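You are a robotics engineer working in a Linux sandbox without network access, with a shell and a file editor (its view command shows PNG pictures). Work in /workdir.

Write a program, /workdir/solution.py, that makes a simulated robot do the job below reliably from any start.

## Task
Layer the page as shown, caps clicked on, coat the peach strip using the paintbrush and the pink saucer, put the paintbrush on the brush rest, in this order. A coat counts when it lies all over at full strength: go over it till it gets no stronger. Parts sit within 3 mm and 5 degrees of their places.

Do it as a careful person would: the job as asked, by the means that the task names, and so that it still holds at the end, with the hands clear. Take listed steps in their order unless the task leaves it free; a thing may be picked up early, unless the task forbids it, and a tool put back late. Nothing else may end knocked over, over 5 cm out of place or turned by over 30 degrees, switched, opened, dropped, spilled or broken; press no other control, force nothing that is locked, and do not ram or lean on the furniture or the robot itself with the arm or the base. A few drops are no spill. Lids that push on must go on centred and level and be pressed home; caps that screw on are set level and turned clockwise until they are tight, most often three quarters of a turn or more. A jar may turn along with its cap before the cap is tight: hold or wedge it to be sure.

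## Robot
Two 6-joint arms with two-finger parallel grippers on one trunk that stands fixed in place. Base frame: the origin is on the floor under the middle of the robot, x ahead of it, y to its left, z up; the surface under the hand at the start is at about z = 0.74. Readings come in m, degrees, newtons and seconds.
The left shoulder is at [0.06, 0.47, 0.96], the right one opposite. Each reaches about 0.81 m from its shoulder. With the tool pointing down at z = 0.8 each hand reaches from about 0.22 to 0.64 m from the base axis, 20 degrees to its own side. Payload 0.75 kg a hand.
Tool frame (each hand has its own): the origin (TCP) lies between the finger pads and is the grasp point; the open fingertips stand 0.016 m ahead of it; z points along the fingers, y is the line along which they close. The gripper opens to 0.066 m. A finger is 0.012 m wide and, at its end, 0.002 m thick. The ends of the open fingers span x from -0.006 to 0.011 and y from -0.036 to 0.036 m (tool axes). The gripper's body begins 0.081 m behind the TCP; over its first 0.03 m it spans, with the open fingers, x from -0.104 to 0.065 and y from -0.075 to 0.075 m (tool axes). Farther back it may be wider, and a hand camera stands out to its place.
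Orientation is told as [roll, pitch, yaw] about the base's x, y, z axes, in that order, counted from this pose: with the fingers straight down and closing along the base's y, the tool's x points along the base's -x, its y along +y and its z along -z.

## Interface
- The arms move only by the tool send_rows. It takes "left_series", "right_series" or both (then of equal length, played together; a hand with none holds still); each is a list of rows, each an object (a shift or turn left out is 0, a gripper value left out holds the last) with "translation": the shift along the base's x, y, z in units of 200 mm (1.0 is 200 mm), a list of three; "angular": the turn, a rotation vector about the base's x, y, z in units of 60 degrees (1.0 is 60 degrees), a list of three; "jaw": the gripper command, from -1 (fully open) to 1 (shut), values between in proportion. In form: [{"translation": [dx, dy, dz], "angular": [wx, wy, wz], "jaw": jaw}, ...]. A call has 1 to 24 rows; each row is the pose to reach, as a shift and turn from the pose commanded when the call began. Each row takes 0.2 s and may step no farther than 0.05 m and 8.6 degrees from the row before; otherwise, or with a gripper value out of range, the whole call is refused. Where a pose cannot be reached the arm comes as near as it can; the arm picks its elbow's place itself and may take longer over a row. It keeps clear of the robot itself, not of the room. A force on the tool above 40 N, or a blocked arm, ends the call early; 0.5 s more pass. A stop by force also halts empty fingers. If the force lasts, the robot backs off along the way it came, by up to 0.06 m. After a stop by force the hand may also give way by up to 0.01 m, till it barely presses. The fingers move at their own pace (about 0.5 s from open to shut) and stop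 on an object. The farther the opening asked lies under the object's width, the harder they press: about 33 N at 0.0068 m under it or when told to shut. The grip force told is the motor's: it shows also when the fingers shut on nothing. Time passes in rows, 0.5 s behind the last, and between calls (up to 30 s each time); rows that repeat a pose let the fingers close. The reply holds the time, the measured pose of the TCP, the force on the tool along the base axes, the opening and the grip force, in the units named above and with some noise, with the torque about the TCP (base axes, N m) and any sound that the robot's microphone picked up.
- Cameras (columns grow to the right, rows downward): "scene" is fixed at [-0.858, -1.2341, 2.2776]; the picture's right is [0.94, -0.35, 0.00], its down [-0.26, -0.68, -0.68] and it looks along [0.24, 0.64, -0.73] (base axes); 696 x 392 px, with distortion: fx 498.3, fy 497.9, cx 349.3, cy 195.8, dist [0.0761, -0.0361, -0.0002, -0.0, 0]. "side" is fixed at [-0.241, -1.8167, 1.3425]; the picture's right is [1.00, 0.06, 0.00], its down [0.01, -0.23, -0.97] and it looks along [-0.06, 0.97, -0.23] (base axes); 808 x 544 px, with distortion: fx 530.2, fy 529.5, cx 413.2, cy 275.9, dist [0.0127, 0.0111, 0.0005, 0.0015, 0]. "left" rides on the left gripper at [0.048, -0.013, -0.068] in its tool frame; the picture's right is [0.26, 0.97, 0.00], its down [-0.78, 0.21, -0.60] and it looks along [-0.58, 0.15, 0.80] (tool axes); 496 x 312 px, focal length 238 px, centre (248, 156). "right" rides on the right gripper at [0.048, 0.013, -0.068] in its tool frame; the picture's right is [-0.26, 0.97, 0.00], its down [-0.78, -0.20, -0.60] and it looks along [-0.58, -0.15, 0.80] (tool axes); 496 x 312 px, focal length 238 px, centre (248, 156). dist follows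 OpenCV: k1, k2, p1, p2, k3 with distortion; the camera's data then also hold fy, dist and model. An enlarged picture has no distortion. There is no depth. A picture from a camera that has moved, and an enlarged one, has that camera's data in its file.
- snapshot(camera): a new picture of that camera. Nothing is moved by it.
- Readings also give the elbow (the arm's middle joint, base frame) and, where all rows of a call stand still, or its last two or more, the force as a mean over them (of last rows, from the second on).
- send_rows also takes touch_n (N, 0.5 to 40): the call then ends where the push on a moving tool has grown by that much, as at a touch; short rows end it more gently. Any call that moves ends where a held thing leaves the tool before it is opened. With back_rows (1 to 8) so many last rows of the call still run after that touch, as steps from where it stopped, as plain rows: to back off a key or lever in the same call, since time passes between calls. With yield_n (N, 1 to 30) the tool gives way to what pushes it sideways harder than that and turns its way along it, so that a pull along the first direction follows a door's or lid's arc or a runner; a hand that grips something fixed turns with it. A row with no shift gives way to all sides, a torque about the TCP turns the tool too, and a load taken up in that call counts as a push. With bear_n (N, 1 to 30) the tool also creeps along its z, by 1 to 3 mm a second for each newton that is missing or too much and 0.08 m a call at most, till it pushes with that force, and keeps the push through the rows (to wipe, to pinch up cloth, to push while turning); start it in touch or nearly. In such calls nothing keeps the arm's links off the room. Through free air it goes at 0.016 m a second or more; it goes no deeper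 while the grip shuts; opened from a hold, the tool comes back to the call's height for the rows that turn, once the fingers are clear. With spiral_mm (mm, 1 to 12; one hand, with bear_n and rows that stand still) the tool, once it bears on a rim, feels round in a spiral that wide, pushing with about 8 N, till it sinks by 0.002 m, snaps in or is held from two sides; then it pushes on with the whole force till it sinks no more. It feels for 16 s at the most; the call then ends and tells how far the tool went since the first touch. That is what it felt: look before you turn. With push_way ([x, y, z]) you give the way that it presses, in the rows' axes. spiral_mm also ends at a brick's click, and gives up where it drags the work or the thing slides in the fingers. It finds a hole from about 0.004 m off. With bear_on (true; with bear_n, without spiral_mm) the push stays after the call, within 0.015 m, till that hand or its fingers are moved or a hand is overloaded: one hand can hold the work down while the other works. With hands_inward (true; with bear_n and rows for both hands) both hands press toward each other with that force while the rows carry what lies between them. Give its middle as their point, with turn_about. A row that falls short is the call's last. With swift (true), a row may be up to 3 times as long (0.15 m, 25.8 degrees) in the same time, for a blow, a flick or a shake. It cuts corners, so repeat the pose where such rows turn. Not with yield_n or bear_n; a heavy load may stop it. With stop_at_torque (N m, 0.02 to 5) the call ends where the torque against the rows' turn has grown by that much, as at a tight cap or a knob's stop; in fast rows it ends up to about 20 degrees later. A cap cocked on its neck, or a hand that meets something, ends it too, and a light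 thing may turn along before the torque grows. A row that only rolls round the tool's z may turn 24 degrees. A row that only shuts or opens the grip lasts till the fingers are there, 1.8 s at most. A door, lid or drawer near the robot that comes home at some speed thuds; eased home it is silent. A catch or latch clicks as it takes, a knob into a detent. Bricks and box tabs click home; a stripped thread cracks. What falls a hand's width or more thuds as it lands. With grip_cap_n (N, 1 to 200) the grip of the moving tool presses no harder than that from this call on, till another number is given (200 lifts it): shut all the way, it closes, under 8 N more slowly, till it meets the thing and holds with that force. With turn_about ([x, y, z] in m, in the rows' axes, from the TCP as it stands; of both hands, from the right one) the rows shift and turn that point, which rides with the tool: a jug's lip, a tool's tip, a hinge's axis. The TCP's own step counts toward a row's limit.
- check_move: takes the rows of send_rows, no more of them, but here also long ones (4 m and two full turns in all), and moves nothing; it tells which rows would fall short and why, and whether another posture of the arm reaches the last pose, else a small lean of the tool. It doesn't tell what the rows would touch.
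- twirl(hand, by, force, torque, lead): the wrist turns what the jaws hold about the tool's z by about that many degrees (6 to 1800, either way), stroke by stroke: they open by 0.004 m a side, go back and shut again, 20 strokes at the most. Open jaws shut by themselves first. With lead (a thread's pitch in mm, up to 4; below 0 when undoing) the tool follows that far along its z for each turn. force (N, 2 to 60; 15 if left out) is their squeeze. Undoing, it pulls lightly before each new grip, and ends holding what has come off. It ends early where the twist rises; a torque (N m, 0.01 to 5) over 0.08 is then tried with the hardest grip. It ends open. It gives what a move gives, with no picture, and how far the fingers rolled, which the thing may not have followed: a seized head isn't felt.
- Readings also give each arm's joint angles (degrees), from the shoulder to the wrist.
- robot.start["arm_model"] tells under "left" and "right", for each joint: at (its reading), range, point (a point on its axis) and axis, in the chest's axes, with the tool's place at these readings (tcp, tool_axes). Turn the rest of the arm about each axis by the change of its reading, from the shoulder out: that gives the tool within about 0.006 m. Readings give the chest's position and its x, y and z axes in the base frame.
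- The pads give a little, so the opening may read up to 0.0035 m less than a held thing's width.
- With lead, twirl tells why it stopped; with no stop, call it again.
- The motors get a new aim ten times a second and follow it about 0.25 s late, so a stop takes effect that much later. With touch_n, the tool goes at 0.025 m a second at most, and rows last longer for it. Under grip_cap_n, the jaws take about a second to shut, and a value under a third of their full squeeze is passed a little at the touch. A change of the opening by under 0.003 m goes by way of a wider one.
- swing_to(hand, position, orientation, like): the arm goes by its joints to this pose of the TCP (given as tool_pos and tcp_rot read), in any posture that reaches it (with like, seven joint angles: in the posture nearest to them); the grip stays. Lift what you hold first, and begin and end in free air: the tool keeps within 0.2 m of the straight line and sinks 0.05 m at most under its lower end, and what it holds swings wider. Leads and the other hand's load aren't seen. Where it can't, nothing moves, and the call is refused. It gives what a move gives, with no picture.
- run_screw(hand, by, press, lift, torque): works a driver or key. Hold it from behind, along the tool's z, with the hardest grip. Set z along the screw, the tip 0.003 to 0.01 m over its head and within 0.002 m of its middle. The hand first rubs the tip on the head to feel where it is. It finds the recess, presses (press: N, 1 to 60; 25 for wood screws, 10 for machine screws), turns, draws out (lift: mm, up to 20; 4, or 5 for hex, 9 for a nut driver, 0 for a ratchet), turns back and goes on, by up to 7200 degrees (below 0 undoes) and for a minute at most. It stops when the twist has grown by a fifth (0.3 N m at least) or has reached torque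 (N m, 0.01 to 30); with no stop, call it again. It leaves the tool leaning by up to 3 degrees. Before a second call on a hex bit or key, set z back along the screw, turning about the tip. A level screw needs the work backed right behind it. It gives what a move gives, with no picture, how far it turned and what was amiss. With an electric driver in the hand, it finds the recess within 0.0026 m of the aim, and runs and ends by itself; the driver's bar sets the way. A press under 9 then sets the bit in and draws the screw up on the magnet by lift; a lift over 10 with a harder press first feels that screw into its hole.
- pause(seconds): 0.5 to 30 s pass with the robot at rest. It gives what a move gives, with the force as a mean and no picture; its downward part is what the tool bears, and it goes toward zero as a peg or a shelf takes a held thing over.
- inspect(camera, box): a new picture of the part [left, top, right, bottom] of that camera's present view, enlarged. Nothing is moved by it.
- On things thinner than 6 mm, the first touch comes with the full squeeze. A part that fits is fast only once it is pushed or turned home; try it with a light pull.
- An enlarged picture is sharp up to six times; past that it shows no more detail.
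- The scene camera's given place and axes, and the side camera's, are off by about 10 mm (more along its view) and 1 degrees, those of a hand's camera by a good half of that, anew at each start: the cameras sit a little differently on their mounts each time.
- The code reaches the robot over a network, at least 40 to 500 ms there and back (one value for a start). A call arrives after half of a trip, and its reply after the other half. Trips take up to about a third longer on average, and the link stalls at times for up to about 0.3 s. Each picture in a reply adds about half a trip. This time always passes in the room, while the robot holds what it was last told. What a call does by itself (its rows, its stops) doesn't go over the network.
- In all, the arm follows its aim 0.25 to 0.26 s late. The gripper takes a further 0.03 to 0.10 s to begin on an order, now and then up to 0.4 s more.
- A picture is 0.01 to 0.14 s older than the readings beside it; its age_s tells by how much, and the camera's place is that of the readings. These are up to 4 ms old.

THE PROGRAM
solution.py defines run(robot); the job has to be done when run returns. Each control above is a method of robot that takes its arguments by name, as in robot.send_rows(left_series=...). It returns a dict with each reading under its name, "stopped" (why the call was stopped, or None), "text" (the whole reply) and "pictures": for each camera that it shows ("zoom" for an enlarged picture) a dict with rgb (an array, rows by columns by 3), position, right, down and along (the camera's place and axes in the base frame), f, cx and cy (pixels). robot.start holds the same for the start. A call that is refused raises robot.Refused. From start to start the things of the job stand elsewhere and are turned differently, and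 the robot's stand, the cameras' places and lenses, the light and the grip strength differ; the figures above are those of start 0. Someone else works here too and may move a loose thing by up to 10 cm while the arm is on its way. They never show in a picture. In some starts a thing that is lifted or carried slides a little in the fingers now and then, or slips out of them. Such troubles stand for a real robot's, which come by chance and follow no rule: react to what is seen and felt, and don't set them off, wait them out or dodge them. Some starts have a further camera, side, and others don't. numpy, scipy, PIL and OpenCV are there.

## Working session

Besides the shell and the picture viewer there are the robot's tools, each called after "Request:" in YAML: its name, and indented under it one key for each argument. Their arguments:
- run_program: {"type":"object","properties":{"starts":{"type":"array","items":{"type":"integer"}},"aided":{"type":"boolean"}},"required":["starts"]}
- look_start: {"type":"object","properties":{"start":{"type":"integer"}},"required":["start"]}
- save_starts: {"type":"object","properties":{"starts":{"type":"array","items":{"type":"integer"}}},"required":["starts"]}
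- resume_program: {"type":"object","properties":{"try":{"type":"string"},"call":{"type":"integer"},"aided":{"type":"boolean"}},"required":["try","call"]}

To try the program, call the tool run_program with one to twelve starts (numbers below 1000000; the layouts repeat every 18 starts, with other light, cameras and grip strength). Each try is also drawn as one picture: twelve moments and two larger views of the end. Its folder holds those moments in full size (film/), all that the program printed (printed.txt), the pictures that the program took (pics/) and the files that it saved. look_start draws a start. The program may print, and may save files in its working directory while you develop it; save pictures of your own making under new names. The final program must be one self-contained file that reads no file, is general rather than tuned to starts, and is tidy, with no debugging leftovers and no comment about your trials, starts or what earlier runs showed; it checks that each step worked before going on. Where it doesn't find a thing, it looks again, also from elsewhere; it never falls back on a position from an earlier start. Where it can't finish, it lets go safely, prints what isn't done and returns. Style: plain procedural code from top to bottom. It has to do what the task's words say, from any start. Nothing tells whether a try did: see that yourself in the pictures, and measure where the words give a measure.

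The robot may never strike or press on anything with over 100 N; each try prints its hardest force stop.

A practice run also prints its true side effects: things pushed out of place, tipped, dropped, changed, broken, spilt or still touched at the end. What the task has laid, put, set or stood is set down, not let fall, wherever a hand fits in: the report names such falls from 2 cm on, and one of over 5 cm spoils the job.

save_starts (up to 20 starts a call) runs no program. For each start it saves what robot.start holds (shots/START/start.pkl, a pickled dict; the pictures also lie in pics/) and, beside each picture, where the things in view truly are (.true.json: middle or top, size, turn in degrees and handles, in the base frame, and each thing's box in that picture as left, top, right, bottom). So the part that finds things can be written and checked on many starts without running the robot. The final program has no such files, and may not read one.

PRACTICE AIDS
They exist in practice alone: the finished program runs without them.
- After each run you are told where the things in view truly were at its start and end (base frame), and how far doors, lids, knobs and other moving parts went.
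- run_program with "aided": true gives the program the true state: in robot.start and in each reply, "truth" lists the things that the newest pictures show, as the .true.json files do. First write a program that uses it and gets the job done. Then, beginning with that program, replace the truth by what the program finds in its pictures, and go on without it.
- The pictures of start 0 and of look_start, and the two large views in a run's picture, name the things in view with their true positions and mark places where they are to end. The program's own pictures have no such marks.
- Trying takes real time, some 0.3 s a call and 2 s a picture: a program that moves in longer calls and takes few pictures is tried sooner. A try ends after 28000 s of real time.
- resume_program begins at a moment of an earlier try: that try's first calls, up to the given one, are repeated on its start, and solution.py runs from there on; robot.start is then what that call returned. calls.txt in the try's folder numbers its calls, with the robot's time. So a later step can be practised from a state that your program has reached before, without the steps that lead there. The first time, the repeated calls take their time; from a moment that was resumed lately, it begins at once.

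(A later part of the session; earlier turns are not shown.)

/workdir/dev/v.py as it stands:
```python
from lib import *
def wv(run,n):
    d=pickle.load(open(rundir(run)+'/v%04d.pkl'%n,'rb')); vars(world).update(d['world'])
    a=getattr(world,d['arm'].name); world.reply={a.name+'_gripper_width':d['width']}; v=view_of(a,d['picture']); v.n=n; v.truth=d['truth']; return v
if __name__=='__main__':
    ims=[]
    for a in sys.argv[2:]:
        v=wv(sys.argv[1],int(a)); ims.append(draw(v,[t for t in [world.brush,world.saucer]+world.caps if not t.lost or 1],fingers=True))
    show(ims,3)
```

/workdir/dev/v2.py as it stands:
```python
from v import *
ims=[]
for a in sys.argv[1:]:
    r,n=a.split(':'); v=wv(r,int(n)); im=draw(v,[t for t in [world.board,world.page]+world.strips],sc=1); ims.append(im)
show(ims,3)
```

Request:
run_program:
  starts: [100,101,102,103,104,105,106,107,108,109,110,111]
  aided: true

```text
start 100: the program ran to its end; ended at 1442 s after 714 calls; force stops 0; side effects: none; picture: runs/081_start100/film.png
truly, at the start (base frame, m): blue strip middle [0.49, 0.325, 0.763], turned -90.0 degrees; blue strip middle [0.49, -0.05, 0.763], turned -90.0 degrees; black strip middle [0.49, 0.405, 0.763], turned -90.0 degrees; black strip middle [0.49, 0.475, 0.763], turned -90.0 degrees; peach strip middle [0.49, 0.238, 0.763], turned -90.0 degrees; post cap middle [0.605, -0.196, 0.755], turned 157.0 degrees; post cap middle [0.307, -0.286, 0.746], turned 145.0 degrees; post cap middle [0.426, -0.168, 0.755], turned 41.0 degrees; post cap middle [0.363, 0.017, 0.755], turned -173.0 degrees; post cap middle [0.557, 0.001, 0.755], turned -44.0 degrees; post cap middle [0.322, -0.182, 0.746], turned -65.0 degrees; paintbrush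 middle [0.467, -0.135, 0.77], turned 0.0 degrees; pink saucer middle [0.441, -0.41, 0.746], turned -107.0 degrees; brush rest top [0.465, -0.135, 0.765], turned 90.0 degrees; journal with brass posts middle [0.49, 0.1, 0.765], turned -90.0 degrees; brown work board middle [0.49, 0.1, 0.755], turned -90.0 degrees
truly, at the end (base frame, m): blue strip middle [0.489, 0.14, 0.763], turned -90.0 degrees; blue strip middle [0.489, 0.06, 0.763], turned -90.0 degrees; black strip middle [0.489, 0.14, 0.767], turned -89.0 degrees; black strip middle [0.49, 0.06, 0.767], turned -90.0 degrees; peach strip middle [0.489, 0.1, 0.771], turned -90.0 degrees; post cap middle [0.404, 0.06, 0.776], turned 141.0 degrees; post cap middle [0.575, 0.101, 0.78], turned -173.0 degrees; post cap middle [0.403, 0.14, 0.776], turned 0.0 degrees; post cap middle [0.575, 0.141, 0.776], turned -122.0 degrees; post cap middle [0.576, 0.061, 0.776], turned -41.0 degrees; post cap middle [0.403, 0.1, 0.78], turned -46.0 degrees; paintbrush middle [0.466, -0.136, 0.77], turned 0.0 degrees; pink saucer middle [0.441, -0.41, 0.746], turned -107.0 degrees; brush rest top [0.465, -0.135, 0.765], turned 90.0 degrees
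truly, parts that move: paintbrush bristles turns from -45 (shut) to 45 (open) degrees: 0.1 at the start, -16.4 to 0.2 on the way, 0.1 at the end
[224] SETBACK the cap has moved

start 101: the program ran to its end; ended at 972 s after 480 calls; force stops 0; side effects: none; picture: runs/081_start101/film.png
truly, at the start (base frame, m): blue strip middle [0.49, 0.275, 0.763], turned -90.0 degrees; blue strip middle [0.49, -0.1, 0.763], turned -90.0 degrees; black strip middle [0.49, 0.355, 0.763], turned -90.0 degrees; black strip middle [0.49, 0.425, 0.763], turned -90.0 degrees; peach strip middle [0.49, 0.188, 0.763], turned -90.0 degrees; post cap middle [0.357, -0.423, 0.746], turned -149.0 degrees; post cap middle [0.412, -0.217, 0.755], turned -72.0 degrees; post cap middle [0.347, -0.052, 0.755], turned -47.0 degrees; post cap middle [0.555, -0.05, 0.755], turned -117.0 degrees; post cap middle [0.508, -0.421, 0.746], turned 11.0 degrees; post cap middle [0.418, -0.049, 0.755], turned 71.0 degrees; paintbrush middle [0.467, -0.185, 0.77], turned 0.0 degrees; pink saucer middle [0.466, -0.317, 0.755], turned -73.0 degrees; brush rest top [0.465, -0.185, 0.765], turned 90.0 degrees; journal with brass posts middle [0.49, 0.05, 0.765], turned -90.0 degrees; brown work board middle [0.49, 0.05, 0.755], turned -90.0 degrees
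truly, at the end (base frame, m): blue strip middle [0.489, 0.09, 0.763], turned -90.0 degrees; blue strip middle [0.489, 0.01, 0.763], turned -90.0 degrees; black strip middle [0.489, 0.09, 0.767], turned -90.0 degrees; black strip middle [0.489, 0.01, 0.767], turned -90.0 degrees; peach strip middle [0.489, 0.05, 0.771], turned -90.0 degrees; post cap middle [0.404, 0.05, 0.78], turned -26.0 degrees; post cap middle [0.576, 0.05, 0.78], turned -57.0 degrees; post cap middle [0.576, 0.09, 0.776], turned -36.0 degrees; post cap middle [0.404, 0.09, 0.775], turned -134.0 degrees; post cap middle [0.404, 0.01, 0.776], turned 59.0 degrees; post cap middle [0.576, 0.01, 0.776], turned 115.0 degrees; paintbrush middle [0.466, -0.183, 0.771], turned -1.0 degrees; pink saucer middle [0.466, -0.317, 0.755], turned -73.0 degrees; brush rest top [0.465, -0.185, 0.765], turned 90.0 degrees; paintbrush bristles middle [0.571, -0.184, 0.772], turned to 0.1 degrees (shut -45.0, open 45.0)
truly, parts that move: paintbrush bristles turns from -45 (shut) to 45 (open) degrees: 0.1 at the start, -19.1 to 0.1 on the way, 0.1 at the end
[145] SETBACK something has slipped from the fingers
[310] SETBACK something has slipped from the fingers

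start 102: the program ran to its end; ended at 906 s after 467 calls; force stops 0; side effects: none; picture: runs/081_start102/film.png
truly, at the start (base frame, m): blue strip middle [0.49, 0.225, 0.763], turned -90.0 degrees; blue strip middle [0.49, -0.15, 0.763], turned -90.0 degrees; black strip middle [0.49, 0.305, 0.763], turned -90.0 degrees; black strip middle [0.49, 0.375, 0.763], turned -90.0 degrees; peach strip middle [0.49, 0.138, 0.763], turned -90.0 degrees; post cap middle [0.454, -0.234, 0.755], turned 68.0 degrees; post cap middle [0.421, -0.501, 0.746], turned -67.0 degrees; post cap middle [0.404, -0.207, 0.755], turned -119.0 degrees; post cap middle [0.544, -0.367, 0.755], turned 110.0 degrees; post cap middle [0.63, -0.235, 0.755], turned 103.0 degrees; post cap middle [0.479, -0.39, 0.755], turned 75.0 degrees; paintbrush middle [0.377, -0.25, 0.761], turned 50.0 degrees; pink saucer middle [0.625, -0.353, 0.755], turned 136.0 degrees; brush rest top [0.465, -0.235, 0.765], turned 90.0 degrees; paintbrush bristles middle [0.444, -0.17, 0.773], turned to 0.1 degrees (shut -45.0, open 45.0); journal with brass posts middle [0.49, 0.0, 0.765], turned -90.0 degrees
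truly, at the end (base frame, m): blue strip middle [0.489, 0.04, 0.763], turned -90.0 degrees; blue strip middle [0.489, -0.041, 0.763], turned -90.0 degrees; black strip middle [0.489, 0.04, 0.767], turned -90.0 degrees; black strip middle [0.489, -0.041, 0.767], turned -90.0 degrees; peach strip middle [0.489, -0.001, 0.771], turned -90.0 degrees; post cap middle [0.403, -0.001, 0.78], turned 106.0 degrees; post cap middle [0.575, -0.001, 0.78], turned 20.0 degrees; post cap middle [0.575, 0.039, 0.776], turned -7.0 degrees; post cap middle [0.403, 0.039, 0.776], turned -176.0 degrees; post cap middle [0.575, -0.041, 0.776], turned 134.0 degrees; post cap middle [0.403, -0.041, 0.776], turned 115.0 degrees; paintbrush middle [0.466, -0.236, 0.77], turned -1.0 degrees; pink saucer middle [0.625, -0.353, 0.755], turned 136.0 degrees; brush rest top [0.465, -0.235, 0.765], turned 90.0 degrees; paintbrush bristles middle [0.571, -0.237, 0.771], turned to 0.1 degrees (shut -45.0, open 45.0)
truly, parts that move: paintbrush bristles turns from -45 (shut) to 45 (open) degrees: 0.1 at the start, -25.9 to 0.1 on the way, 0.1 at the end

start 103: the program ran to its end; ended at 1250 s after 587 calls; force stops 0; side effects: none; picture: runs/081_start103/film.png
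truly, at the start (base frame, m): blue strip middle [0.54, 0.375, 0.763], turned -90.0 degrees; blue strip middle [0.54, 0.0, 0.763], turned -90.0 degrees; black strip middle [0.54, 0.455, 0.763], turned -90.0 degrees; black strip middle [0.54, 0.525, 0.763], turned -90.0 degrees; peach strip middle [0.54, 0.288, 0.763], turned -90.0 degrees; post cap middle [0.364, 0.009, 0.746], turned 94.0 degrees; post cap middle [0.425, -0.262, 0.755], turned 142.0 degrees; post cap middle [0.362, 0.115, 0.746], turned -33.0 degrees; post cap middle [0.431, -0.106, 0.755], turned 98.0 degrees; paintbrush middle [0.482, -0.06, 0.768], turned -38.0 degrees; pink saucer middle [0.573, -0.202, 0.755], turned -112.0 degrees; brush rest top [0.515, -0.085, 0.765], turned 90.0 degrees; paintbrush bristles middle [0.564, -0.125, 0.764], turned to -0.3 degrees (shut -45.0, open 45.0)
truly, at the end (base frame, m): blue strip middle [0.539, 0.189, 0.763], turned -90.0 degrees; blue strip middle [0.539, 0.109, 0.763], turned -90.0 degrees; black strip middle [0.539, 0.189, 0.767], turned -90.0 degrees; black strip middle [0.539, 0.109, 0.767], turned -90.0 degrees; peach strip middle [0.539, 0.149, 0.771], turned -90.0 degrees; post cap middle [0.453, 0.109, 0.776], turned -106.0 degrees; post cap middle [0.625, 0.189, 0.776], turned 95.0 degrees; post cap middle [0.625, 0.149, 0.78], turned -127.0 degrees; post cap middle [0.625, 0.109, 0.776], turned 31.0 degrees; post cap middle [0.453, 0.189, 0.776], turned 74.0 degrees; post cap middle [0.453, 0.149, 0.78], turned -164.0 degrees; paintbrush middle [0.515, -0.085, 0.771], turned 0.0 degrees; pink saucer middle [0.572, -0.203, 0.755], turned -112.0 degrees; brush rest top [0.514, -0.086, 0.765], turned 90.0 degrees; journal with brass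 posts middle [0.539, 0.149, 0.765], turned -90.0 degrees; brown work board middle [0.54, 0.149, 0.755], turned -90.0 degrees
truly, parts that move: paintbrush bristles turns from -45 (shut) to 45 (open) degrees: -0.3 at the start, -24.7 to 0.1 on the way, 0.1 at the end

start 104: the program ran to its end; ended at 1290 s after 631 calls; force stops 0; side effects: none; picture: runs/081_start104/film.png
truly, at the start (base frame, m): blue strip middle [0.44, 0.375, 0.763], turned -90.0 degrees; blue strip middle [0.44, 0.0, 0.763], turned -90.0 degrees; black strip middle [0.44, 0.455, 0.763], turned -90.0 degrees; black strip middle [0.44, 0.525, 0.763], turned -90.0 degrees; peach strip middle [0.44, 0.288, 0.763], turned -90.0 degrees; post cap middle [0.256, -0.195, 0.746], turned -147.0 degrees; post cap middle [0.39, -0.261, 0.755], turned -16.0 degrees; post cap middle [0.309, -0.262, 0.755], turned -159.0 degrees; post cap middle [0.314, -0.056, 0.755], turned 66.0 degrees; post cap middle [0.299, -0.203, 0.755], turned -5.0 degrees; post cap middle [0.584, 0.015, 0.755], turned 67.0 degrees; paintbrush middle [0.417, -0.085, 0.77], turned 0.0 degrees; pink saucer middle [0.508, -0.239, 0.755], turned -80.0 degrees; brush rest top [0.415, -0.085, 0.765], turned 90.0 degrees; paintbrush bristles middle [0.522, -0.085, 0.771], turned to 0.1 degrees (shut -45.0, open 45.0); journal with brass posts middle [0.44, 0.15, 0.765], turned -90.0 degrees
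truly, at the end (base frame, m): blue strip middle [0.439, 0.19, 0.763], turned -90.0 degrees; blue strip middle [0.439, 0.109, 0.763], turned -90.0 degrees; black strip middle [0.439, 0.19, 0.767], turned -90.0 degrees; black strip middle [0.439, 0.109, 0.767], turned -90.0 degrees; peach strip middle [0.439, 0.15, 0.771], turned -91.0 degrees; post cap middle [0.354, 0.19, 0.776], turned 91.0 degrees; post cap middle [0.354, 0.15, 0.78], turned 41.0 degrees; post cap middle [0.526, 0.15, 0.78], turned -109.0 degrees; post cap middle [0.526, 0.19, 0.776], turned 70.0 degrees; post cap middle [0.353, 0.11, 0.776], turned 72.0 degrees; post cap middle [0.525, 0.11, 0.776], turned 26.0 degrees; paintbrush middle [0.416, -0.084, 0.771], turned -1.0 degrees; pink saucer middle [0.508, -0.239, 0.755], turned -80.0 degrees; brush rest top [0.415, -0.085, 0.765], turned 90.0 degrees; journal with brass posts middle [0.44, 0.15, 0.765], turned -90.0 degrees; brown work board middle [0.44, 0.15, 0.755], turned -90.0 degrees
truly, parts that move: paintbrush bristles turns from -45 (shut) to 45 (open) degrees: 0.1 at the start, -14.8 to 0.1 on the way, 0.1 at the end
[296] SETBACK the cap has moved

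start 105: the program ran to its end; ended at 928 s after 472 calls; force stops 0; side effects: none; picture: runs/081_start105/film.png
truly, at the start (base frame, m): blue strip middle [0.44, 0.175, 0.763], turned -90.0 degrees; blue strip middle [0.44, -0.2, 0.763], turned -90.0 degrees; black strip middle [0.44, 0.255, 0.763], turned -90.0 degrees; black strip middle [0.44, 0.325, 0.763], turned -90.0 degrees; peach strip middle [0.44, 0.088, 0.763], turned -90.0 degrees; post cap middle [0.259, -0.385, 0.746], turned 51.0 degrees; post cap middle [0.581, -0.184, 0.755], turned 71.0 degrees; post cap middle [0.312, -0.227, 0.755], turned 151.0 degrees; post cap middle [0.334, -0.529, 0.746], turned -168.0 degrees; post cap middle [0.297, -0.28, 0.755], turned -79.0 degrees; post cap middle [0.584, -0.153, 0.755], turned -29.0 degrees; paintbrush middle [0.477, -0.254, 0.767], turned -88.0 degrees; pink saucer middle [0.534, -0.426, 0.755], turned 76.0 degrees; brush rest top [0.415, -0.285, 0.765], turned 90.0 degrees; journal with brass posts middle [0.44, -0.05, 0.765], turned -90.0 degrees; brown work board middle [0.44, -0.05, 0.755], turned -90.0 degrees
truly, at the end (base frame, m): blue strip middle [0.44, -0.011, 0.763], turned -90.0 degrees; blue strip middle [0.44, -0.091, 0.763], turned -90.0 degrees; black strip middle [0.439, -0.011, 0.767], turned -90.0 degrees; black strip middle [0.44, -0.091, 0.767], turned -90.0 degrees; peach strip middle [0.439, -0.052, 0.771], turned -90.0 degrees; post cap middle [0.354, -0.051, 0.78], turned 80.0 degrees; post cap middle [0.526, -0.011, 0.776], turned 87.0 degrees; post cap middle [0.526, -0.091, 0.776], turned -153.0 degrees; post cap middle [0.354, -0.091, 0.776], turned -104.0 degrees; post cap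 middle [0.354, -0.011, 0.776], turned -60.0 degrees; post cap middle [0.526, -0.051, 0.78], turned -3.0 degrees; paintbrush middle [0.415, -0.284, 0.77], turned 0.0 degrees; pink saucer middle [0.535, -0.426, 0.755], turned 76.0 degrees; brush rest top [0.415, -0.285, 0.765], turned 90.0 degrees; paintbrush bristles middle [0.52, -0.285, 0.771], turned to 0.1 degrees (shut -45.0, open 45.0)
truly, parts that move: paintbrush bristles turns from -45 (shut) to 45 (open) degrees: -1.4 at the start, -18.8 to 0.1 on the way, 0.1 at the end

start 106: the program ran to its end; ended at 1549 s after 752 calls; force stops 0; side effects: none; picture: runs/081_start106/film.png
truly, at the start (base frame, m): blue strip middle [0.49, 0.275, 0.763], turned -90.0 degrees; blue strip middle [0.49, -0.1, 0.763], turned -90.0 degrees; black strip middle [0.49, 0.355, 0.763], turned -90.0 degrees; black strip middle [0.49, 0.425, 0.763], turned -90.0 degrees; peach strip middle [0.49, 0.188, 0.763], turned -90.0 degrees; paintbrush middle [0.574, -0.191, 0.761], turned 125.0 degrees; pink saucer middle [0.5, -0.391, 0.752], turned 86.0 degrees; brush rest top [0.465, -0.185, 0.765], turned 90.0 degrees; journal with brass posts middle [0.49, 0.05, 0.765], turned -90.0 degrees; brown work board middle [0.49, 0.05, 0.755], turned -90.0 degrees
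truly, at the end (base frame, m): blue strip middle [0.489, 0.09, 0.763], turned -90.0 degrees; blue strip middle [0.489, 0.01, 0.763], turned -90.0 degrees; black strip middle [0.489, 0.09, 0.767], turned -90.0 degrees; black strip middle [0.489, 0.01, 0.767], turned -90.0 degrees; peach strip middle [0.489, 0.049, 0.771], turned -90.0 degrees; post cap middle [0.576, 0.05, 0.78], turned -179.0 degrees; post cap middle [0.576, 0.01, 0.776], turned -103.0 degrees; post cap middle [0.404, 0.05, 0.78], turned 39.0 degrees; post cap middle [0.576, 0.09, 0.776], turned 57.0 degrees; post cap middle [0.404, 0.01, 0.776], turned -157.0 degrees; post cap middle [0.404, 0.09, 0.776], turned -170.0 degrees; paintbrush middle [0.466, -0.185, 0.77], turned 0.0 degrees; pink saucer middle [0.502, -0.392, 0.752], turned 84.0 degrees; brush rest top [0.465, -0.185, 0.765], turned 90.0 degrees; paintbrush bristles middle [0.571, -0.186, 0.771], turned to -0.1 degrees (shut -45.0, open 45.0)
truly, parts that move: paintbrush bristles turns from -45 (shut) to 45 (open) degrees: 0.1 at the start, -0.1 to 41.6 on the way, -0.1 at the end
[272] SETBACK the cap sits badly in the fingers
[394] SETBACK the paintbrush sits badly in the fingers
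[396] SETBACK something has slipped from the fingers
[601] SETBACK something has slipped from the fingers

start 107: the program ran to its end; ended at 1263 s after 693 calls; force stops 0; side effects: none; picture: runs/081_start107/film.png
truly, at the start (base frame, m): blue strip middle [0.44, 0.175, 0.763], turned -90.0 degrees; blue strip middle [0.44, -0.2, 0.763], turned -90.0 degrees; black strip middle [0.44, 0.255, 0.763], turned -90.0 degrees; black strip middle [0.44, 0.325, 0.763], turned -90.0 degrees; peach strip middle [0.44, 0.088, 0.763], turned -90.0 degrees; post cap middle [0.323, -0.524, 0.746], turned 4.0 degrees; post cap middle [0.293, -0.374, 0.755], turned 114.0 degrees; post cap middle [0.363, -0.53, 0.746], turned -10.0 degrees; paintbrush middle [0.314, -0.316, 0.756], turned 102.0 degrees; pink saucer middle [0.508, -0.412, 0.755], turned 165.0 degrees; brush rest top [0.415, -0.285, 0.765], turned 90.0 degrees; paintbrush bristles middle [0.293, -0.214, 0.754], turned to 0.1 degrees (shut -45.0, open 45.0); journal with brass posts middle [0.44, -0.05, 0.765], turned -90.0 degrees; brown work board middle [0.44, -0.05, 0.755], turned -90.0 degrees
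truly, at the end (base frame, m): blue strip middle [0.44, -0.011, 0.763], turned -90.0 degrees; blue strip middle [0.439, -0.091, 0.763], turned -90.0 degrees; black strip middle [0.44, -0.011, 0.767], turned -90.0 degrees; black strip middle [0.439, -0.092, 0.767], turned -90.0 degrees; peach strip middle [0.439, -0.051, 0.771], turned -90.0 degrees; post cap middle [0.526, -0.051, 0.78], turned 146.0 degrees; post cap middle [0.354, -0.051, 0.78], turned 12.0 degrees; post cap middle [0.354, -0.091, 0.776], turned 172.0 degrees; post cap middle [0.354, -0.011, 0.776], turned 121.0 degrees; post cap middle [0.526, -0.091, 0.776], turned 175.0 degrees; post cap middle [0.526, -0.011, 0.776], turned 109.0 degrees; paintbrush middle [0.415, -0.285, 0.77], turned 0.0 degrees; pink saucer middle [0.509, -0.412, 0.755], turned 165.0 degrees; brush rest top [0.415, -0.285, 0.765], turned 90.0 degrees; paintbrush bristles middle [0.52, -0.285, 0.771], turned to -0.1 degrees (shut -45.0, open 45.0)
truly, parts that move: paintbrush bristles turns from -45 (shut) to 45 (open) degrees: 0.1 at the start, -28.2 to 17.6 on the way, -0.1 at the end
[58] SETBACK something has slipped from the fingers
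[146] SETBACK the blue strip doesn't go over its posts
[164] SETBACK something has slipped from the fingers
[346] SETBACK a cap doesn't click on its post
[611] SETBACK something has slipped from the fingers
[644] SETBACK something has slipped from the fingers

start 108: the program ran to its end; ended at 796 s after 424 calls; force stops 0; side effects: page cap4 on the floor; picture: runs/081_start108/film.png
truly, at the start (base frame, m): blue strip middle [0.44, 0.275, 0.763], turned -90.0 degrees; blue strip middle [0.44, -0.1, 0.763], turned -90.0 degrees; black strip middle [0.44, 0.355, 0.763], turned -90.0 degrees; black strip middle [0.44, 0.425, 0.763], turned -90.0 degrees; peach strip middle [0.44, 0.188, 0.763], turned -90.0 degrees; post cap middle [0.461, -0.264, 0.755], turned 53.0 degrees; post cap middle [0.576, -0.062, 0.755], turned -141.0 degrees; post cap middle [0.49, -0.226, 0.755], turned -106.0 degrees; post cap middle [0.407, -0.405, 0.746], turned 103.0 degrees; paintbrush middle [0.514, -0.193, 0.769], turned 171.0 degrees; pink saucer middle [0.496, -0.38, 0.753], turned 12.0 degrees; brush rest top [0.415, -0.185, 0.765], turned 90.0 degrees; paintbrush bristles middle [0.41, -0.177, 0.773], turned to 0.1 degrees (shut -45.0, open 45.0); journal with brass posts middle [0.44, 0.05, 0.765], turned -90.0 degrees; brown work board middle [0.44, 0.05, 0.755], turned -90.0 degrees
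truly, at the end (base frame, m): blue strip middle [0.286, 0.022, 0.767], turned -101.0 degrees; blue strip middle [0.27, -0.056, 0.767], turned -101.0 degrees; black strip middle [0.285, 0.023, 0.771], turned -101.0 degrees; black strip middle [0.27, -0.056, 0.771], turned -101.0 degrees; peach strip middle [0.278, -0.017, 0.775], turned -101.0 degrees; post cap middle [0.186, -0.039, 0.777], turned 72.0 degrees; post cap middle [0.37, 0.006, 0.782], turned -60.0 degrees; post cap middle [0.354, -0.073, 0.783], turned -38.0 degrees; post cap middle [0.202, 0.039, 0.776], turned -29.0 degrees; post cap middle [0.362, -0.033, 0.787], turned 145.0 degrees; paintbrush middle [0.479, -0.476, 0.747], turned 15.0 degrees; pink saucer middle [0.27, -0.447, 0.753], turned 5.0 degrees; paintbrush bristles middle [0.58, -0.448, 0.745], turned to 0.1 degrees (shut -45.0, open 45.0)
truly, parts that move: paintbrush bristles turns from -45 (shut) to 45 (open) degrees: 0.1 at the start, 0.1 to 0.1 on the way, 0.1 at the end
[304] SETBACK a cap doesn't click on its post
[339] SETBACK the arm falls short
[353] SETBACK the arm falls short
[367] SETBACK the arm falls short
[381] SETBACK the arm falls short
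[395] SETBACK the arm falls short
[409] SETBACK the arm falls short
[423] SETBACK the arm falls short
[423] TROUBLE the arm falls short
Stopped: the arm falls short. Not done: capping post 5; capping post 6; checking the page; coating the peach s

start 109: the program ran to its end; ended at 965 s after 447 calls; force stops 0; side effects: none; picture: runs/081_start109/film.png
truly, at the start (base frame, m): blue strip middle [0.49, 0.225, 0.763], turned -90.0 degrees; blue strip middle [0.49, -0.15, 0.763], turned -90.0 degrees; black strip middle [0.49, 0.305, 0.763], turned -90.0 degrees; black strip middle [0.49, 0.375, 0.763], turned -90.0 degrees; peach strip middle [0.49, 0.138, 0.763], turned -90.0 degrees; post cap middle [0.586, -0.211, 0.755], turned -135.0 degrees; post cap middle [0.389, -0.484, 0.746], turned 69.0 degrees; post cap middle [0.322, -0.239, 0.746], turned -135.0 degrees; post cap middle [0.589, -0.256, 0.755], turned -31.0 degrees; post cap middle [0.333, -0.177, 0.747], turned -97.0 degrees; paintbrush middle [0.467, -0.235, 0.77], turned 0.0 degrees; pink saucer middle [0.575, -0.388, 0.755], turned -132.0 degrees; brush rest top [0.465, -0.235, 0.765], turned 90.0 degrees; journal with brass posts middle [0.49, 0.0, 0.765], turned -90.0 degrees; brown work board middle [0.49, 0.0, 0.755], turned -90.0 degrees; paintbrush bristles middle [0.572, -0.235, 0.771], turned to 0.1 degrees (shut -45.0, open 45.0)
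truly, at the end (base frame, m): blue strip middle [0.489, 0.039, 0.763], turned -90.0 degrees; blue strip middle [0.489, -0.04, 0.763], turned -90.0 degrees; black strip middle [0.489, 0.039, 0.767], turned -90.0 degrees; black strip middle [0.489, -0.041, 0.767], turned -90.0 degrees; peach strip middle [0.489, -0.001, 0.771], turned -90.0 degrees; post cap middle [0.403, 0.039, 0.776], turned -105.0 degrees; post cap middle [0.575, -0.041, 0.776], turned 70.0 degrees; post cap middle [0.575, 0.039, 0.776], turned 127.0 degrees; post cap middle [0.403, -0.041, 0.776], turned -96.0 degrees; post cap middle [0.575, -0.001, 0.78], turned -85.0 degrees; post cap middle [0.403, -0.001, 0.78], turned -163.0 degrees; paintbrush middle [0.465, -0.235, 0.771], turned -1.0 degrees; pink saucer middle [0.575, -0.388, 0.755], turned -132.0 degrees; brush rest top [0.465, -0.235, 0.765], turned 90.0 degrees; paintbrush bristles middle [0.57, -0.236, 0.772], turned to 0.1 degrees (shut -45.0, open 45.0)
truly, parts that move: paintbrush bristles turns from -45 (shut) to 45 (open) degrees: 0.1 at the start, -21.6 to 0.1 on the way, 0.1 at the end
[188] SETBACK the cap has moved

start 110: the program ran to its end; ended at 1047 s after 639 calls; force stops 0; side effects: none; picture: runs/081_start110/film.png
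truly, at the start (base frame, m): blue strip middle [0.49, 0.225, 0.763], turned -90.0 degrees; blue strip middle [0.49, -0.15, 0.763], turned -90.0 degrees; black strip middle [0.49, 0.305, 0.763], turned -90.0 degrees; black strip middle [0.49, 0.375, 0.763], turned -90.0 degrees; peach strip middle [0.49, 0.138, 0.763], turned -90.0 degrees; post cap middle [0.347, 0.003, 0.755], turned 123.0 degrees; post cap middle [0.363, -0.404, 0.755], turned -13.0 degrees; post cap middle [0.506, -0.407, 0.755], turned -1.0 degrees; post cap middle [0.639, -0.155, 0.755], turned -166.0 degrees; post cap middle [0.322, -0.111, 0.746], turned 43.0 degrees; post cap middle [0.442, -0.213, 0.755], turned -42.0 degrees; paintbrush middle [0.401, -0.204, 0.764], turned -145.0 degrees; pink saucer middle [0.616, -0.378, 0.755], turned 93.0 degrees; brush rest top [0.465, -0.235, 0.765], turned 90.0 degrees; journal with brass posts middle [0.49, 0.0, 0.765], turned -90.0 degrees; brown work board middle [0.49, 0.0, 0.755], turned -90.0 degrees
truly, at the end (base frame, m): blue strip middle [0.488, 0.039, 0.763], turned -90.0 degrees; blue strip middle [0.489, -0.041, 0.763], turned -90.0 degrees; black strip middle [0.488, 0.039, 0.767], turned -90.0 degrees; black strip middle [0.489, -0.041, 0.767], turned -90.0 degrees; peach strip middle [0.488, -0.001, 0.771], turned -90.0 degrees; post cap middle [0.575, 0.039, 0.776], turned 152.0 degrees; post cap middle [0.371, -0.415, 0.755], turned -28.0 degrees; post cap middle [0.503, -0.416, 0.756], turned -95.0 degrees; post cap middle [0.442, -0.213, 0.755], turned -42.0 degrees; paintbrush middle [0.511, -0.315, 0.756], turned 45.0 degrees; pink saucer middle [0.616, -0.378, 0.755], turned 92.0 degrees; brush rest top [0.465,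 -0.235, 0.765], turned 90.0 degrees; paintbrush bristles middle [0.585, -0.241, 0.755], turned to 0.1 degrees (shut -45.0, open 45.0)
truly, parts that move: paintbrush bristles turns from -45 (shut) to 45 (open) degrees: 0.1 at the start, 0.1 to 0.1 on the way, 0.1 at the end
[89] SETBACK something has slipped from the fingers
[121] SETBACK something has slipped from the fingers
[326] SETBACK a cap doesn't click on its post
[375] SETBACK a cap doesn't click on its post
[429] SETBACK a cap doesn't click on its post
[464] SETBACK a cap doesn't click on its post
[503] SETBACK a cap doesn't click on its post
[561] SETBACK a cap doesn't click on its post
[595] SETBACK the cap sits badly in the fingers
[634] SETBACK a cap doesn't click on its post
[634] TROUBLE a cap doesn't click on its post
Stopped: a cap doesn't click on its post. Not done: capping post 2; capping post 3; capping post 4; capping po

start 111: the program ran to its end; ended at 2749 s after 1184 calls; force stops 0; side effects: none; picture: runs/081_start111/film.png
truly, at the start (base frame, m): blue strip middle [0.54, 0.275, 0.763], turned -90.0 degrees; blue strip middle [0.54, -0.1, 0.763], turned -90.0 degrees; black strip middle [0.54, 0.355, 0.763], turned -90.0 degrees; black strip middle [0.54, 0.425, 0.763], turned -90.0 degrees; peach strip middle [0.54, 0.188, 0.763], turned -90.0 degrees; post cap middle [0.555, -0.377, 0.747], turned 3.0 degrees; post cap middle [0.545, -0.157, 0.755], turned 103.0 degrees; post cap middle [0.36, -0.288, 0.746], turned 61.0 degrees; post cap middle [0.416, -0.14, 0.755], turned 175.0 degrees; post cap middle [0.621, -0.222, 0.755], turned -116.0 degrees; paintbrush middle [0.517, -0.187, 0.756], turned -36.0 degrees; pink saucer middle [0.665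, -0.299, 0.755], turned 25.0 degrees; brush rest top [0.515, -0.185, 0.765], turned 90.0 degrees; journal with brass posts middle [0.54, 0.05, 0.765], turned -90.0 degrees; brown work board middle [0.54, 0.05, 0.755], turned -90.0 degrees
truly, at the end (base frame, m): blue strip middle [0.539, 0.091, 0.763], turned -90.0 degrees; blue strip middle [0.54, 0.011, 0.763], turned -90.0 degrees; black strip middle [0.54, 0.091, 0.767], turned -90.0 degrees; black strip middle [0.54, 0.011, 0.767], turned -90.0 degrees; peach strip middle [0.538, 0.051, 0.771], turned -90.0 degrees; post cap middle [0.453, 0.051, 0.78], turned 156.0 degrees; post cap middle [0.625, 0.051, 0.78], turned -13.0 degrees; post cap middle [0.625, 0.011, 0.776], turned 165.0 degrees; post cap middle [0.453, 0.091, 0.776], turned 76.0 degrees; post cap middle [0.625, 0.091, 0.776], turned -177.0 degrees; post cap middle [0.453, 0.011, 0.776], turned -75.0 degrees; paintbrush middle [0.515, -0.187, 0.77], turned 0.0 degrees; pink saucer middle [0.664, -0.298, 0.755], turned 24.0 degrees; brush rest top [0.515, -0.185, 0.765], turned 90.0 degrees
truly, parts that move: paintbrush bristles turns from -45 (shut) to 45 (open) degrees: 0.1 at the start, -30.7 to 0.2 on the way, 0.1 at the end
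[235] SETBACK a cap doesn't click on its post
[463] SETBACK the paintbrush has shifted in the fingers
The coat may not be at full strength everywhere.
```

```bash
cd /workdir && grep -v "heard: snap" runs/081_start108/log.txt | awk '/STEP cap_post/{n++} n>=4' | cut -c1-200 | head -110
```

```text
[227] STEP cap_post [array([-86, -40,  29])] t=466
[227] TAKE right cap [  21 -314   16] tilt 1 yaw 27 pitch 10 w 0.03 score 3.41
  [229] sight right False [0. 0. 0. 0. 0. 0.] left [0. 0. 0. 0. 0. 0.]
[230]   loc see_before_g cap [ 0.1 -0.1  0.1 -0.   0.   0. ] 53 0.83 True
[231]   settle 1.2 mm 0
[232]   settle 0.8 mm 0
[233]   held 0.0122 [-0.5 -0.2  0.8 -0.   0.   0. ]
[236]   grip cap [-0.  -0.7 -0.   0.5 -1.8  0.1]
[236]   loc seat_cap post [-0.1 -0.5 -0.1 -0.  -0.   0. ] 15 1.00 False
[240]   settle 0.3 mm 4
[242]   press 12 from 6.5 to [ 0.2  0.3 -0.9] [-0.28, -0.71, 15.94] ['snap']
  [242] let go [-84.9 -37.5  47.8] F [-0.3, -0.9, 16.8] [-0.28, -0.71, 15.94] w 0.0122 32.4
CKPT  244
[244] STEP cap_post [array([86,  0, 33])] t=495
[244] TAKE right cap [ -33 -456    6] tilt 1 yaw 10 pitch 0 w 0.03 score -0.60
  [246] sight right False [0. 0. 0. 0. 0. 0.] left [0. 0. 0. 0. 0. 0.]
[247]   loc see_before_g cap [0.4 0.1 0.  0.  0.  0. ] 57 0.92 True
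[248]   settle 0.7 mm 0
[249]   settle 0.5 mm 0
[250]   held 0.0126 [-0.5 -0.   0.8 -0.   0.   0. ]
[252]   settle 1.1 mm 1
  [253] let go [-127.5  -97.2   28. ] F [0.3, 0.3, -0.4] None w 0.0126 33.0
  [257] sight right True [-1.4  0.4 -1.2 -0.1  0.3  0.1] left [-1.2  0.  -1.1 -0.1  0.3  0.1]
[258] check [-129 -100   16] -> [(array([-129, -101,   15]), 0, 177)]
[258] TAKE left cap [-129 -101   15] tilt 0 yaw -63 pitch 19 w 0.03 score 3.23
[263]   loc see_before_g cap [-0.7 -0.3  0.  -0.   0.   0. ] 55 0.85 True
[264]   settle 1.1 mm 0
[265]   settle 0.8 mm 0
[266]   held 0.0124 [-1.1 -0.7 -0.9  0.   0.  -0. ]
  [268] sight left True [ 0.6  1.8  0.5  0.3 -0.  -0.1] left [ 0.6  1.4  0.5  0.3 -0.1 -0.1]
[269]   grip cap [ 1.2 -2.4 -1.1 -1.3 -0.7  0. ]
[269]   loc seat_cap post [-0.1 -0.1 -0.  -0.   0.   0. ] 16 0.94 True
[272]   settle 0.3 mm 3
[274]   press 12 from 7.4 to [-0.5  0.2 -1. ] [4.21, -4.23, 13.77] []
[275]   press 22 from -1.0 to [-0.5  0.3 -4.3] [7.49, -6.74, 20.79] []
  [278] sight left True [-0.4 -1.7  1.6 -0.7  0.   0.4] left [-0.2 -1.5  1.5 -0.7  0.   0.4]
[279]   grip cap [ 0.8 -0.4  2.9 -0.2 -0.5  0. ]
[279]   loc seat_cap post [0. 0. 0. 0. 0. 0.] 0 0.00 False
[281]   settle 0.3 mm 2
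[283]   press 12 from 6.1 to [1.4 0.1 5.4] [0.12, -0.11, 18.21] []
  [286] sight left True [-2.8  1.3 -0.1  0.   0.3  0.1] left [-2.4  1.2 -0.2  0.   0.3  0.1]
[287]   grip cap [-0.1  0.1  0.9 -0.4 -0.1 -0. ]
[287]   loc seat_cap post [ 0.  0.  0.  0. -0.  0.] 0 0.00 False
[291]   settle 0.7 mm 4
[293]   press 12 from 6.7 to [ 1.4 -0.8  6.3] [-2.23, 1.89, 21.52] []
  [296] sight left True [-3.   4.  -1.3  0.8  0.2 -0.2] left [-2.9  3.9 -1.3  0.7  0.2 -0.2]
[297]   grip cap [-0.1  0.5 -0.3 -0.1 -0.1  0. ]
[297]   loc seat_cap post [-0.  -0.1 -0.   0.  -0.  -0. ] 1 0.06 False
[301]   settle 0.6 mm 4
[303]   press 12 from 6.3 to [1.1 0.1 6.1] [-4.05, 3.65, 21.01] []
[304] SETBACK a cap doesn't click on its post
  [305] heard: thud, thud
[305]   settle 52.9 mm 0
  [306] let go [-80.1 -82.5  58.2] F [2.0, 16.1, 23.3] None w 0.0122 32.8
  [311] sight right False [0. 0. 0. 0. 0. 0.] left [0. 0. 0. 0. 0. 0.]
  [313] sight right False [0. 0. 0. 0. 0. 0.] left [0. 0. 0. 0. 0. 0.]
  [316] sight right False [0. 0. 0. 0. 0. 0.] left [0. 0. 0. 0. 0. 0.]
  [319] sight left False [0. 0. 0. 0. 0. 0.] left [0. 0. 0. 0. 0. 0.]
[320] check [-69 -42  35] -> [(array([-68, -47,  35]), 1, -101)]
  [323] sight right False [0. 0. 0. 0. 0. 0.] left [0. 0. 0. 0. 0. 0.]
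[324] check [ -82 -122   15] -> []
  [326] left hand out of reach, approached as far as the arm can: row 20 (row 20: the arm would meet the robot's body; short by 0.024 m and 3.0 degrees)
  [328] left hand out of reach, approached as far as the arm can: row 1 (row 1: the arm would meet the robot's body; short by 0.016 m and 2.0 degrees)
  [330] left hand out of reach, approached as far as the arm can: row 1 (row 1: the arm would meet the robot's body; short by 0.015 m and 2.0 degrees)
  [332] left hand out of reach, approached as far as the arm can: row 1 (row 1: the arm would meet the robot's body; short by 0.015 m and 2.0 degrees)
  [334] left hand out of reach, approached as far as the arm can: row 1 (row 1: the arm would meet the robot's body; short by 0.014 m and 2.0 degrees)
  [336] left hand out of reach, approached as far as the arm can: row 1 (row 1: the arm would meet the robot's body; short by 0.014 m and 2.0 degrees)
  [338] left hand out of reach, approached as far as the arm can: row 1 (row 1: the arm would meet the robot's body; short by 0.014 m and 2.0 degrees)
[339] SETBACK the arm falls short
  [340] left hand out of reach, approached as far as the arm can: row 2 (row 2: the arm would meet the robot's body; short by 0.022 m and 3.0 degrees)
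  [342] left hand out of reach, approached as far as the arm can: row 1 (row 1: the arm would meet the robot's body; short by 0.014 m and 2.0 degrees)
  [344] left hand out of reach, approached as far as the arm can: row 1 (row 1: the arm would meet the robot's body; short by 0.014 m and 2.0 degrees)
  [346] left hand out of reach, approached as far as the arm can: row 1 (row 1: the arm would meet the robot's body; short by 0.012 m and 1.0 degrees)
  [348] left hand out of reach, approached as far as the arm can: row 1 (row 1: the arm would meet the robot's body; short by 0.015 m and 2.0 degrees)
  [350] left hand out of reach, approached as far as the arm can: row 1 (row 1: the arm would meet the robot's body; short by 0.014 m and 2.0 degrees)
  [352] left hand out of reach, approached as far as the arm can: row 1 (row 1: the arm would meet the robot's body; short by 0.014 m and 2.0 degrees)
[353] SETBACK the arm falls short
  [354] left hand out of reach, approached as far as the arm can: row 2 (row 2: the arm would meet the robot's body; short by 0.021 m and 3.0 degrees)
  [356] left hand out of reach, approached as far as the arm can: row 1 (row 1: the arm would meet the robot's body; short by 0.013 m and 2.0 degrees)
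  [358] left hand out of reach, approached as far as the arm can: row 1 (row 1: the arm would meet the robot's body; short by 0.016 m and 2.0 degrees)
  [360] left hand out of reach, approached as far as the arm can: row 1 (row 1: the arm would meet the robot's body; short by 0.017 m and 2.0 degrees)
  [362] left hand out of reach, approached as far as the arm can: row 1 (row 1: the arm would meet the robot's body; short by 0.015 m and 2.0 degrees)
  [364] left hand out of reach, approached as far as the arm can: row 1 (row 1: the arm would meet the robot's body; short by 0.017 m and 2.0 degrees)
  [366] left hand out of reach, approached as far as the arm can: row 1 (row 1: the arm would meet the robot's body; short by 0.015 m and 2.0 degrees)
[367] SETBACK the arm falls short
  [368] left hand out of reach, approached as far as the arm can: row 2 (row 2: the arm would meet the robot's body; short by 0.027 m and 4.0 degrees)
  [370] left hand out of reach, approached as far as the arm can: row 1 (row 1: the arm would meet the robot's body; short by 0.015 m and 2.0 degrees)
  [372] left hand out of reach, approached as far as the arm can: row 1 (row 1: the arm would meet the robot's body; short by 0.017 m and 2.0 degrees)
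  [374] left hand out of reach, approached as far as the arm can: row 1 (row 1: the arm would meet the robot's body; short by 0.014 m and 2.0 degrees)
  [376] left hand out of reach, approached as far as the arm can: row 1 (row 1: the arm would meet the robot's body; short by 0.016 m and 2.0 degrees)
  [378] left hand out of reach, approached as far as the arm can: row 1 (row 1: the arm would meet the robot's body; short by 0.016 m and 2.0 degrees)
  [380] left hand out of reach, approached as far as the arm can: row 1 (row 1: the arm would meet the robot's body; short by 0.017 m and 2.0 degrees)
[381] SETBACK the arm falls short
  [382] left hand out of reach, approached as far as the arm can: row 2 (row 2: the arm would meet the robot's body; short by 0.024 m and 3.0 degrees)
  [384] left hand out of reach, approached as far as the arm can: row 1 (row 1: the arm would meet the robot's body; short by 0.015 m and 2.0 degrees)
  [386] left hand out of reach, approached as far as the arm can: row 1 (row 1: the arm would meet the robot's body; short by 0.016 m and 2.0 degrees)
  [388] left hand out of reach, approached as far as the arm can: row 1 (row 1: the arm would meet the robot's body; short by 0.016 m and 2.0 degrees)
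  [390] left hand out of reach, approached as far as the arm can: row 1 (row 1: the arm would meet the robot's body; short by 0.016 m and 2.0 degrees)
  [392] left hand out of reach, approached as far as the arm can: row 1 (row 1: the arm would meet the robot's body; short by 0.015 m and 2.0 degrees)
  [394] left hand out of reach, approached as far as the arm can: row 1 (row 1: the arm would meet the robot's body; short by 0.015 m and 2.0 degrees)
[395] SETBACK the arm falls short
  [396] left hand out of reach, approached as far as the arm can: row 2 (row 2: the arm would meet the robot's body; short by 0.026 m and 4.0 degrees)
  [398] left hand out of reach, approached as far as the arm can: row 1 (row 1: the arm would meet the robot's body; short by 0.016 m and 2.0 degrees)
  [400] left hand out of reach, approached as far as the arm can: row 1 (row 1: the arm would meet the robot's body; short by 0.015 m and 2.0 degrees)
  [402] left hand out of reach, approached as far as the arm can: row 1 (row 1: the arm would meet the robot's body; short by 0.014 m and 2.0 degrees)
  [404] left hand out of reach, approached as far as the arm can: row 1 (row 1: the arm would meet the robot's body; short by 0.016 m and 2.0 degrees)
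  [406] left hand out of reach, approached as far as the arm can: row 1 (row 1: the arm would meet the robot's body; short by 0.015 m and 2.0 degrees)
  [408] left hand out of reach, approached as far as the arm can: row 1 (row 1: the arm would meet the robot's body; short by 0.014 m and 2.0 degrees)
[409] SETBACK the arm falls short
  [410] left hand out of reach, approached as far as the arm can: row 2 (row 2: the arm would meet the robot's body; short by 0.024 m and 4.0 degrees)
```

View /workdir/runs/081_start108/film.png

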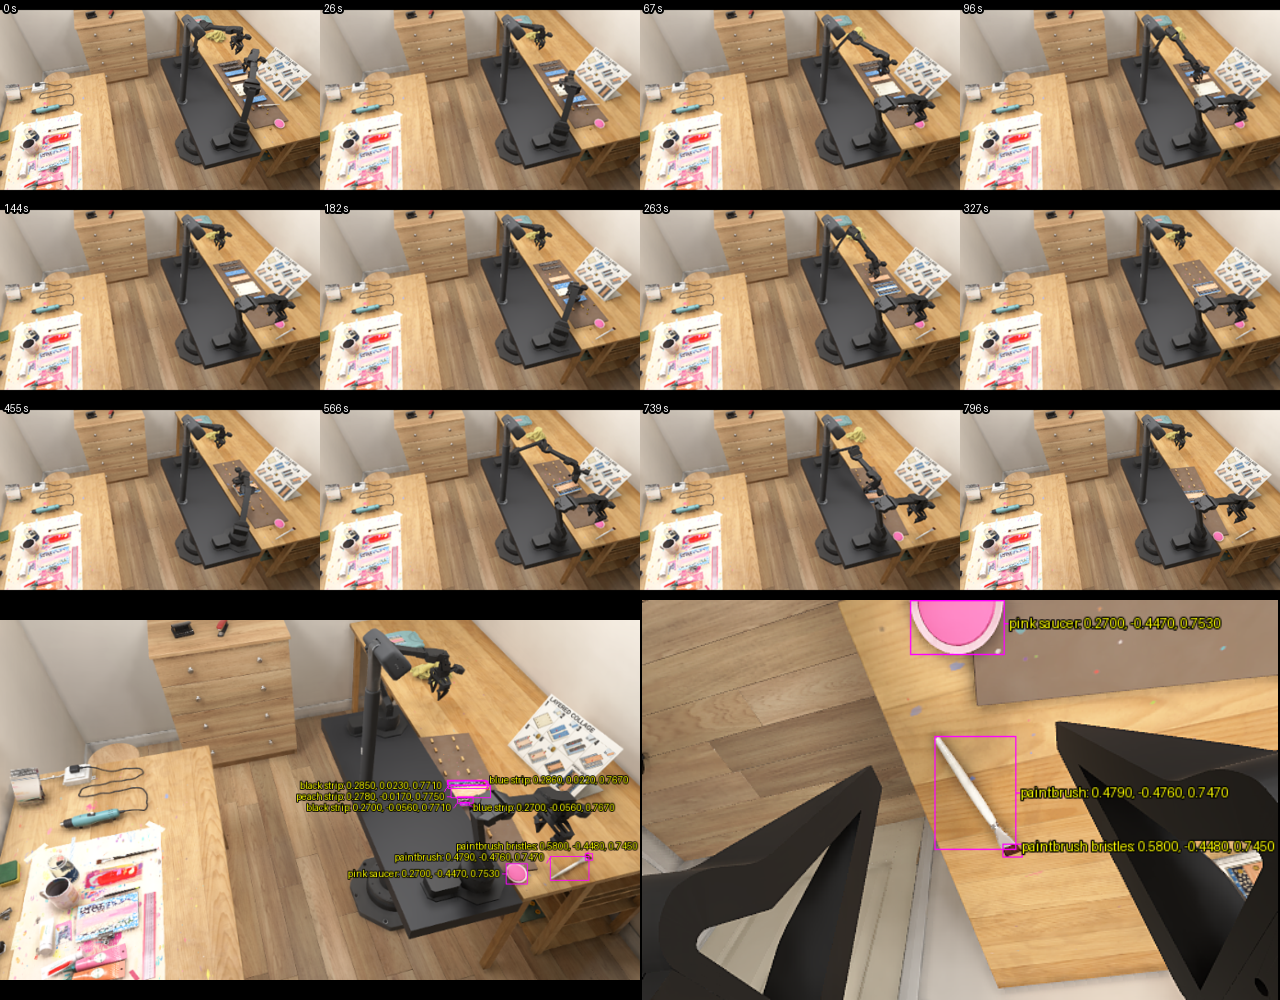

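```bash
cd /workdir && awk '/^\[258\] TAKE/{p=1} p{print} /\[306\]/{exit}' runs/081_start108/log.txt | cut -c1-200; sed -n 270,306p runs/081_start108/calls.txt | cut -c1-200; cd dev; python3 v2.py 081_start108:268 081_start108:269 081_start108:278 081_start108:279 081_start108:286 081_start108:287
```

```text
[258] TAKE left cap [-129 -101   15] tilt 0 yaw -63 pitch 19 w 0.03 score 3.23
[263]   loc see_before_g cap [-0.7 -0.3  0.  -0.   0.   0. ] 55 0.85 True
[264]   settle 1.1 mm 0
[265]   settle 0.8 mm 0
[266]   held 0.0124 [-1.1 -0.7 -0.9  0.   0.  -0. ]
  [268] sight left True [ 0.6  1.8  0.5  0.3 -0.  -0.1] left [ 0.6  1.4  0.5  0.3 -0.1 -0.1]
[269]   grip cap [ 1.2 -2.4 -1.1 -1.3 -0.7  0. ]
[269]   loc seat_cap post [-0.1 -0.1 -0.  -0.   0.   0. ] 16 0.94 True
[272]   settle 0.3 mm 3
[274]   press 12 from 7.4 to [-0.5  0.2 -1. ] [4.21, -4.23, 13.77] []
[275]   press 22 from -1.0 to [-0.5  0.3 -4.3] [7.49, -6.74, 20.79] []
  [276] heard: snap
  [278] sight left True [-0.4 -1.7  1.6 -0.7  0.   0.4] left [-0.2 -1.5  1.5 -0.7  0.   0.4]
[279]   grip cap [ 0.8 -0.4  2.9 -0.2 -0.5  0. ]
[279]   loc seat_cap post [0. 0. 0. 0. 0. 0.] 0 0.00 False
[281]   settle 0.3 mm 2
[283]   press 12 from 6.1 to [1.4 0.1 5.4] [0.12, -0.11, 18.21] []
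  [286] sight left True [-2.8  1.3 -0.1  0.   0.3  0.1] left [-2.4  1.2 -0.2  0.   0.3  0.1]
[287]   grip cap [-0.1  0.1  0.9 -0.4 -0.1 -0. ]
[287]   loc seat_cap post [ 0.  0.  0.  0. -0.  0.] 0 0.00 False
[291]   settle 0.7 mm 4
[293]   press 12 from 6.7 to [ 1.4 -0.8  6.3] [-2.23, 1.89, 21.52] []
  [296] sight left True [-3.   4.  -1.3  0.8  0.2 -0.2] left [-2.9  3.9 -1.3  0.7  0.2 -0.2]
[297]   grip cap [-0.1  0.5 -0.3 -0.1 -0.1  0. ]
[297]   loc seat_cap post [-0.  -0.1 -0.   0.  -0.  -0. ] 1 0.06 False
[301]   settle 0.6 mm 4
[303]   press 12 from 6.3 to [1.1 0.1 6.1] [-4.05, 3.65, 21.01] []
[304] SETBACK a cap doesn't click on its post
  [305] heard: thud, thud
[305]   settle 52.9 mm 0
  [306] let go [-80.1 -82.5  58.2] F [2.0, 16.1, 23.3] None w 0.0122 32.8
270 552.4 s send_rows
271 553.5 s send_rows
272 554.6 s send_rows
273 556.6 s send_rows
274 558.3 s send_rows
275 560.0 s send_rows
276 562.3 s send_rows
277 564.5 s send_rows
278 564.9 s snapshot
279 565.9 s inspect
280 567.8 s send_rows
281 569.0 s send_rows
282 570.9 s send_rows
283 572.6 s send_rows
284 574.9 s send_rows
285 577.1 s send_rows
286 577.5 s snapshot
287 578.5 s inspect
288 580.3 s send_rows
289 581.4 s send_rows
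290 582.6 s send_rows
291 583.7 s send_rows
292 585.4 s send_rows
293 587.1 s send_rows
294 589.5 s send_rows
295 591.6 s send_rows
296 592.0 s snapshot
297 593.0 s inspect
298 594.4 s send_rows
299 595.5 s send_rows
300 596.7 s send_rows
301 598.0 s send_rows
302 599.9 s send_rows
303 601.6 s send_rows
304 603.9 s send_rows
305 607.9 s send_rows
306 612.4 s send_rows
```

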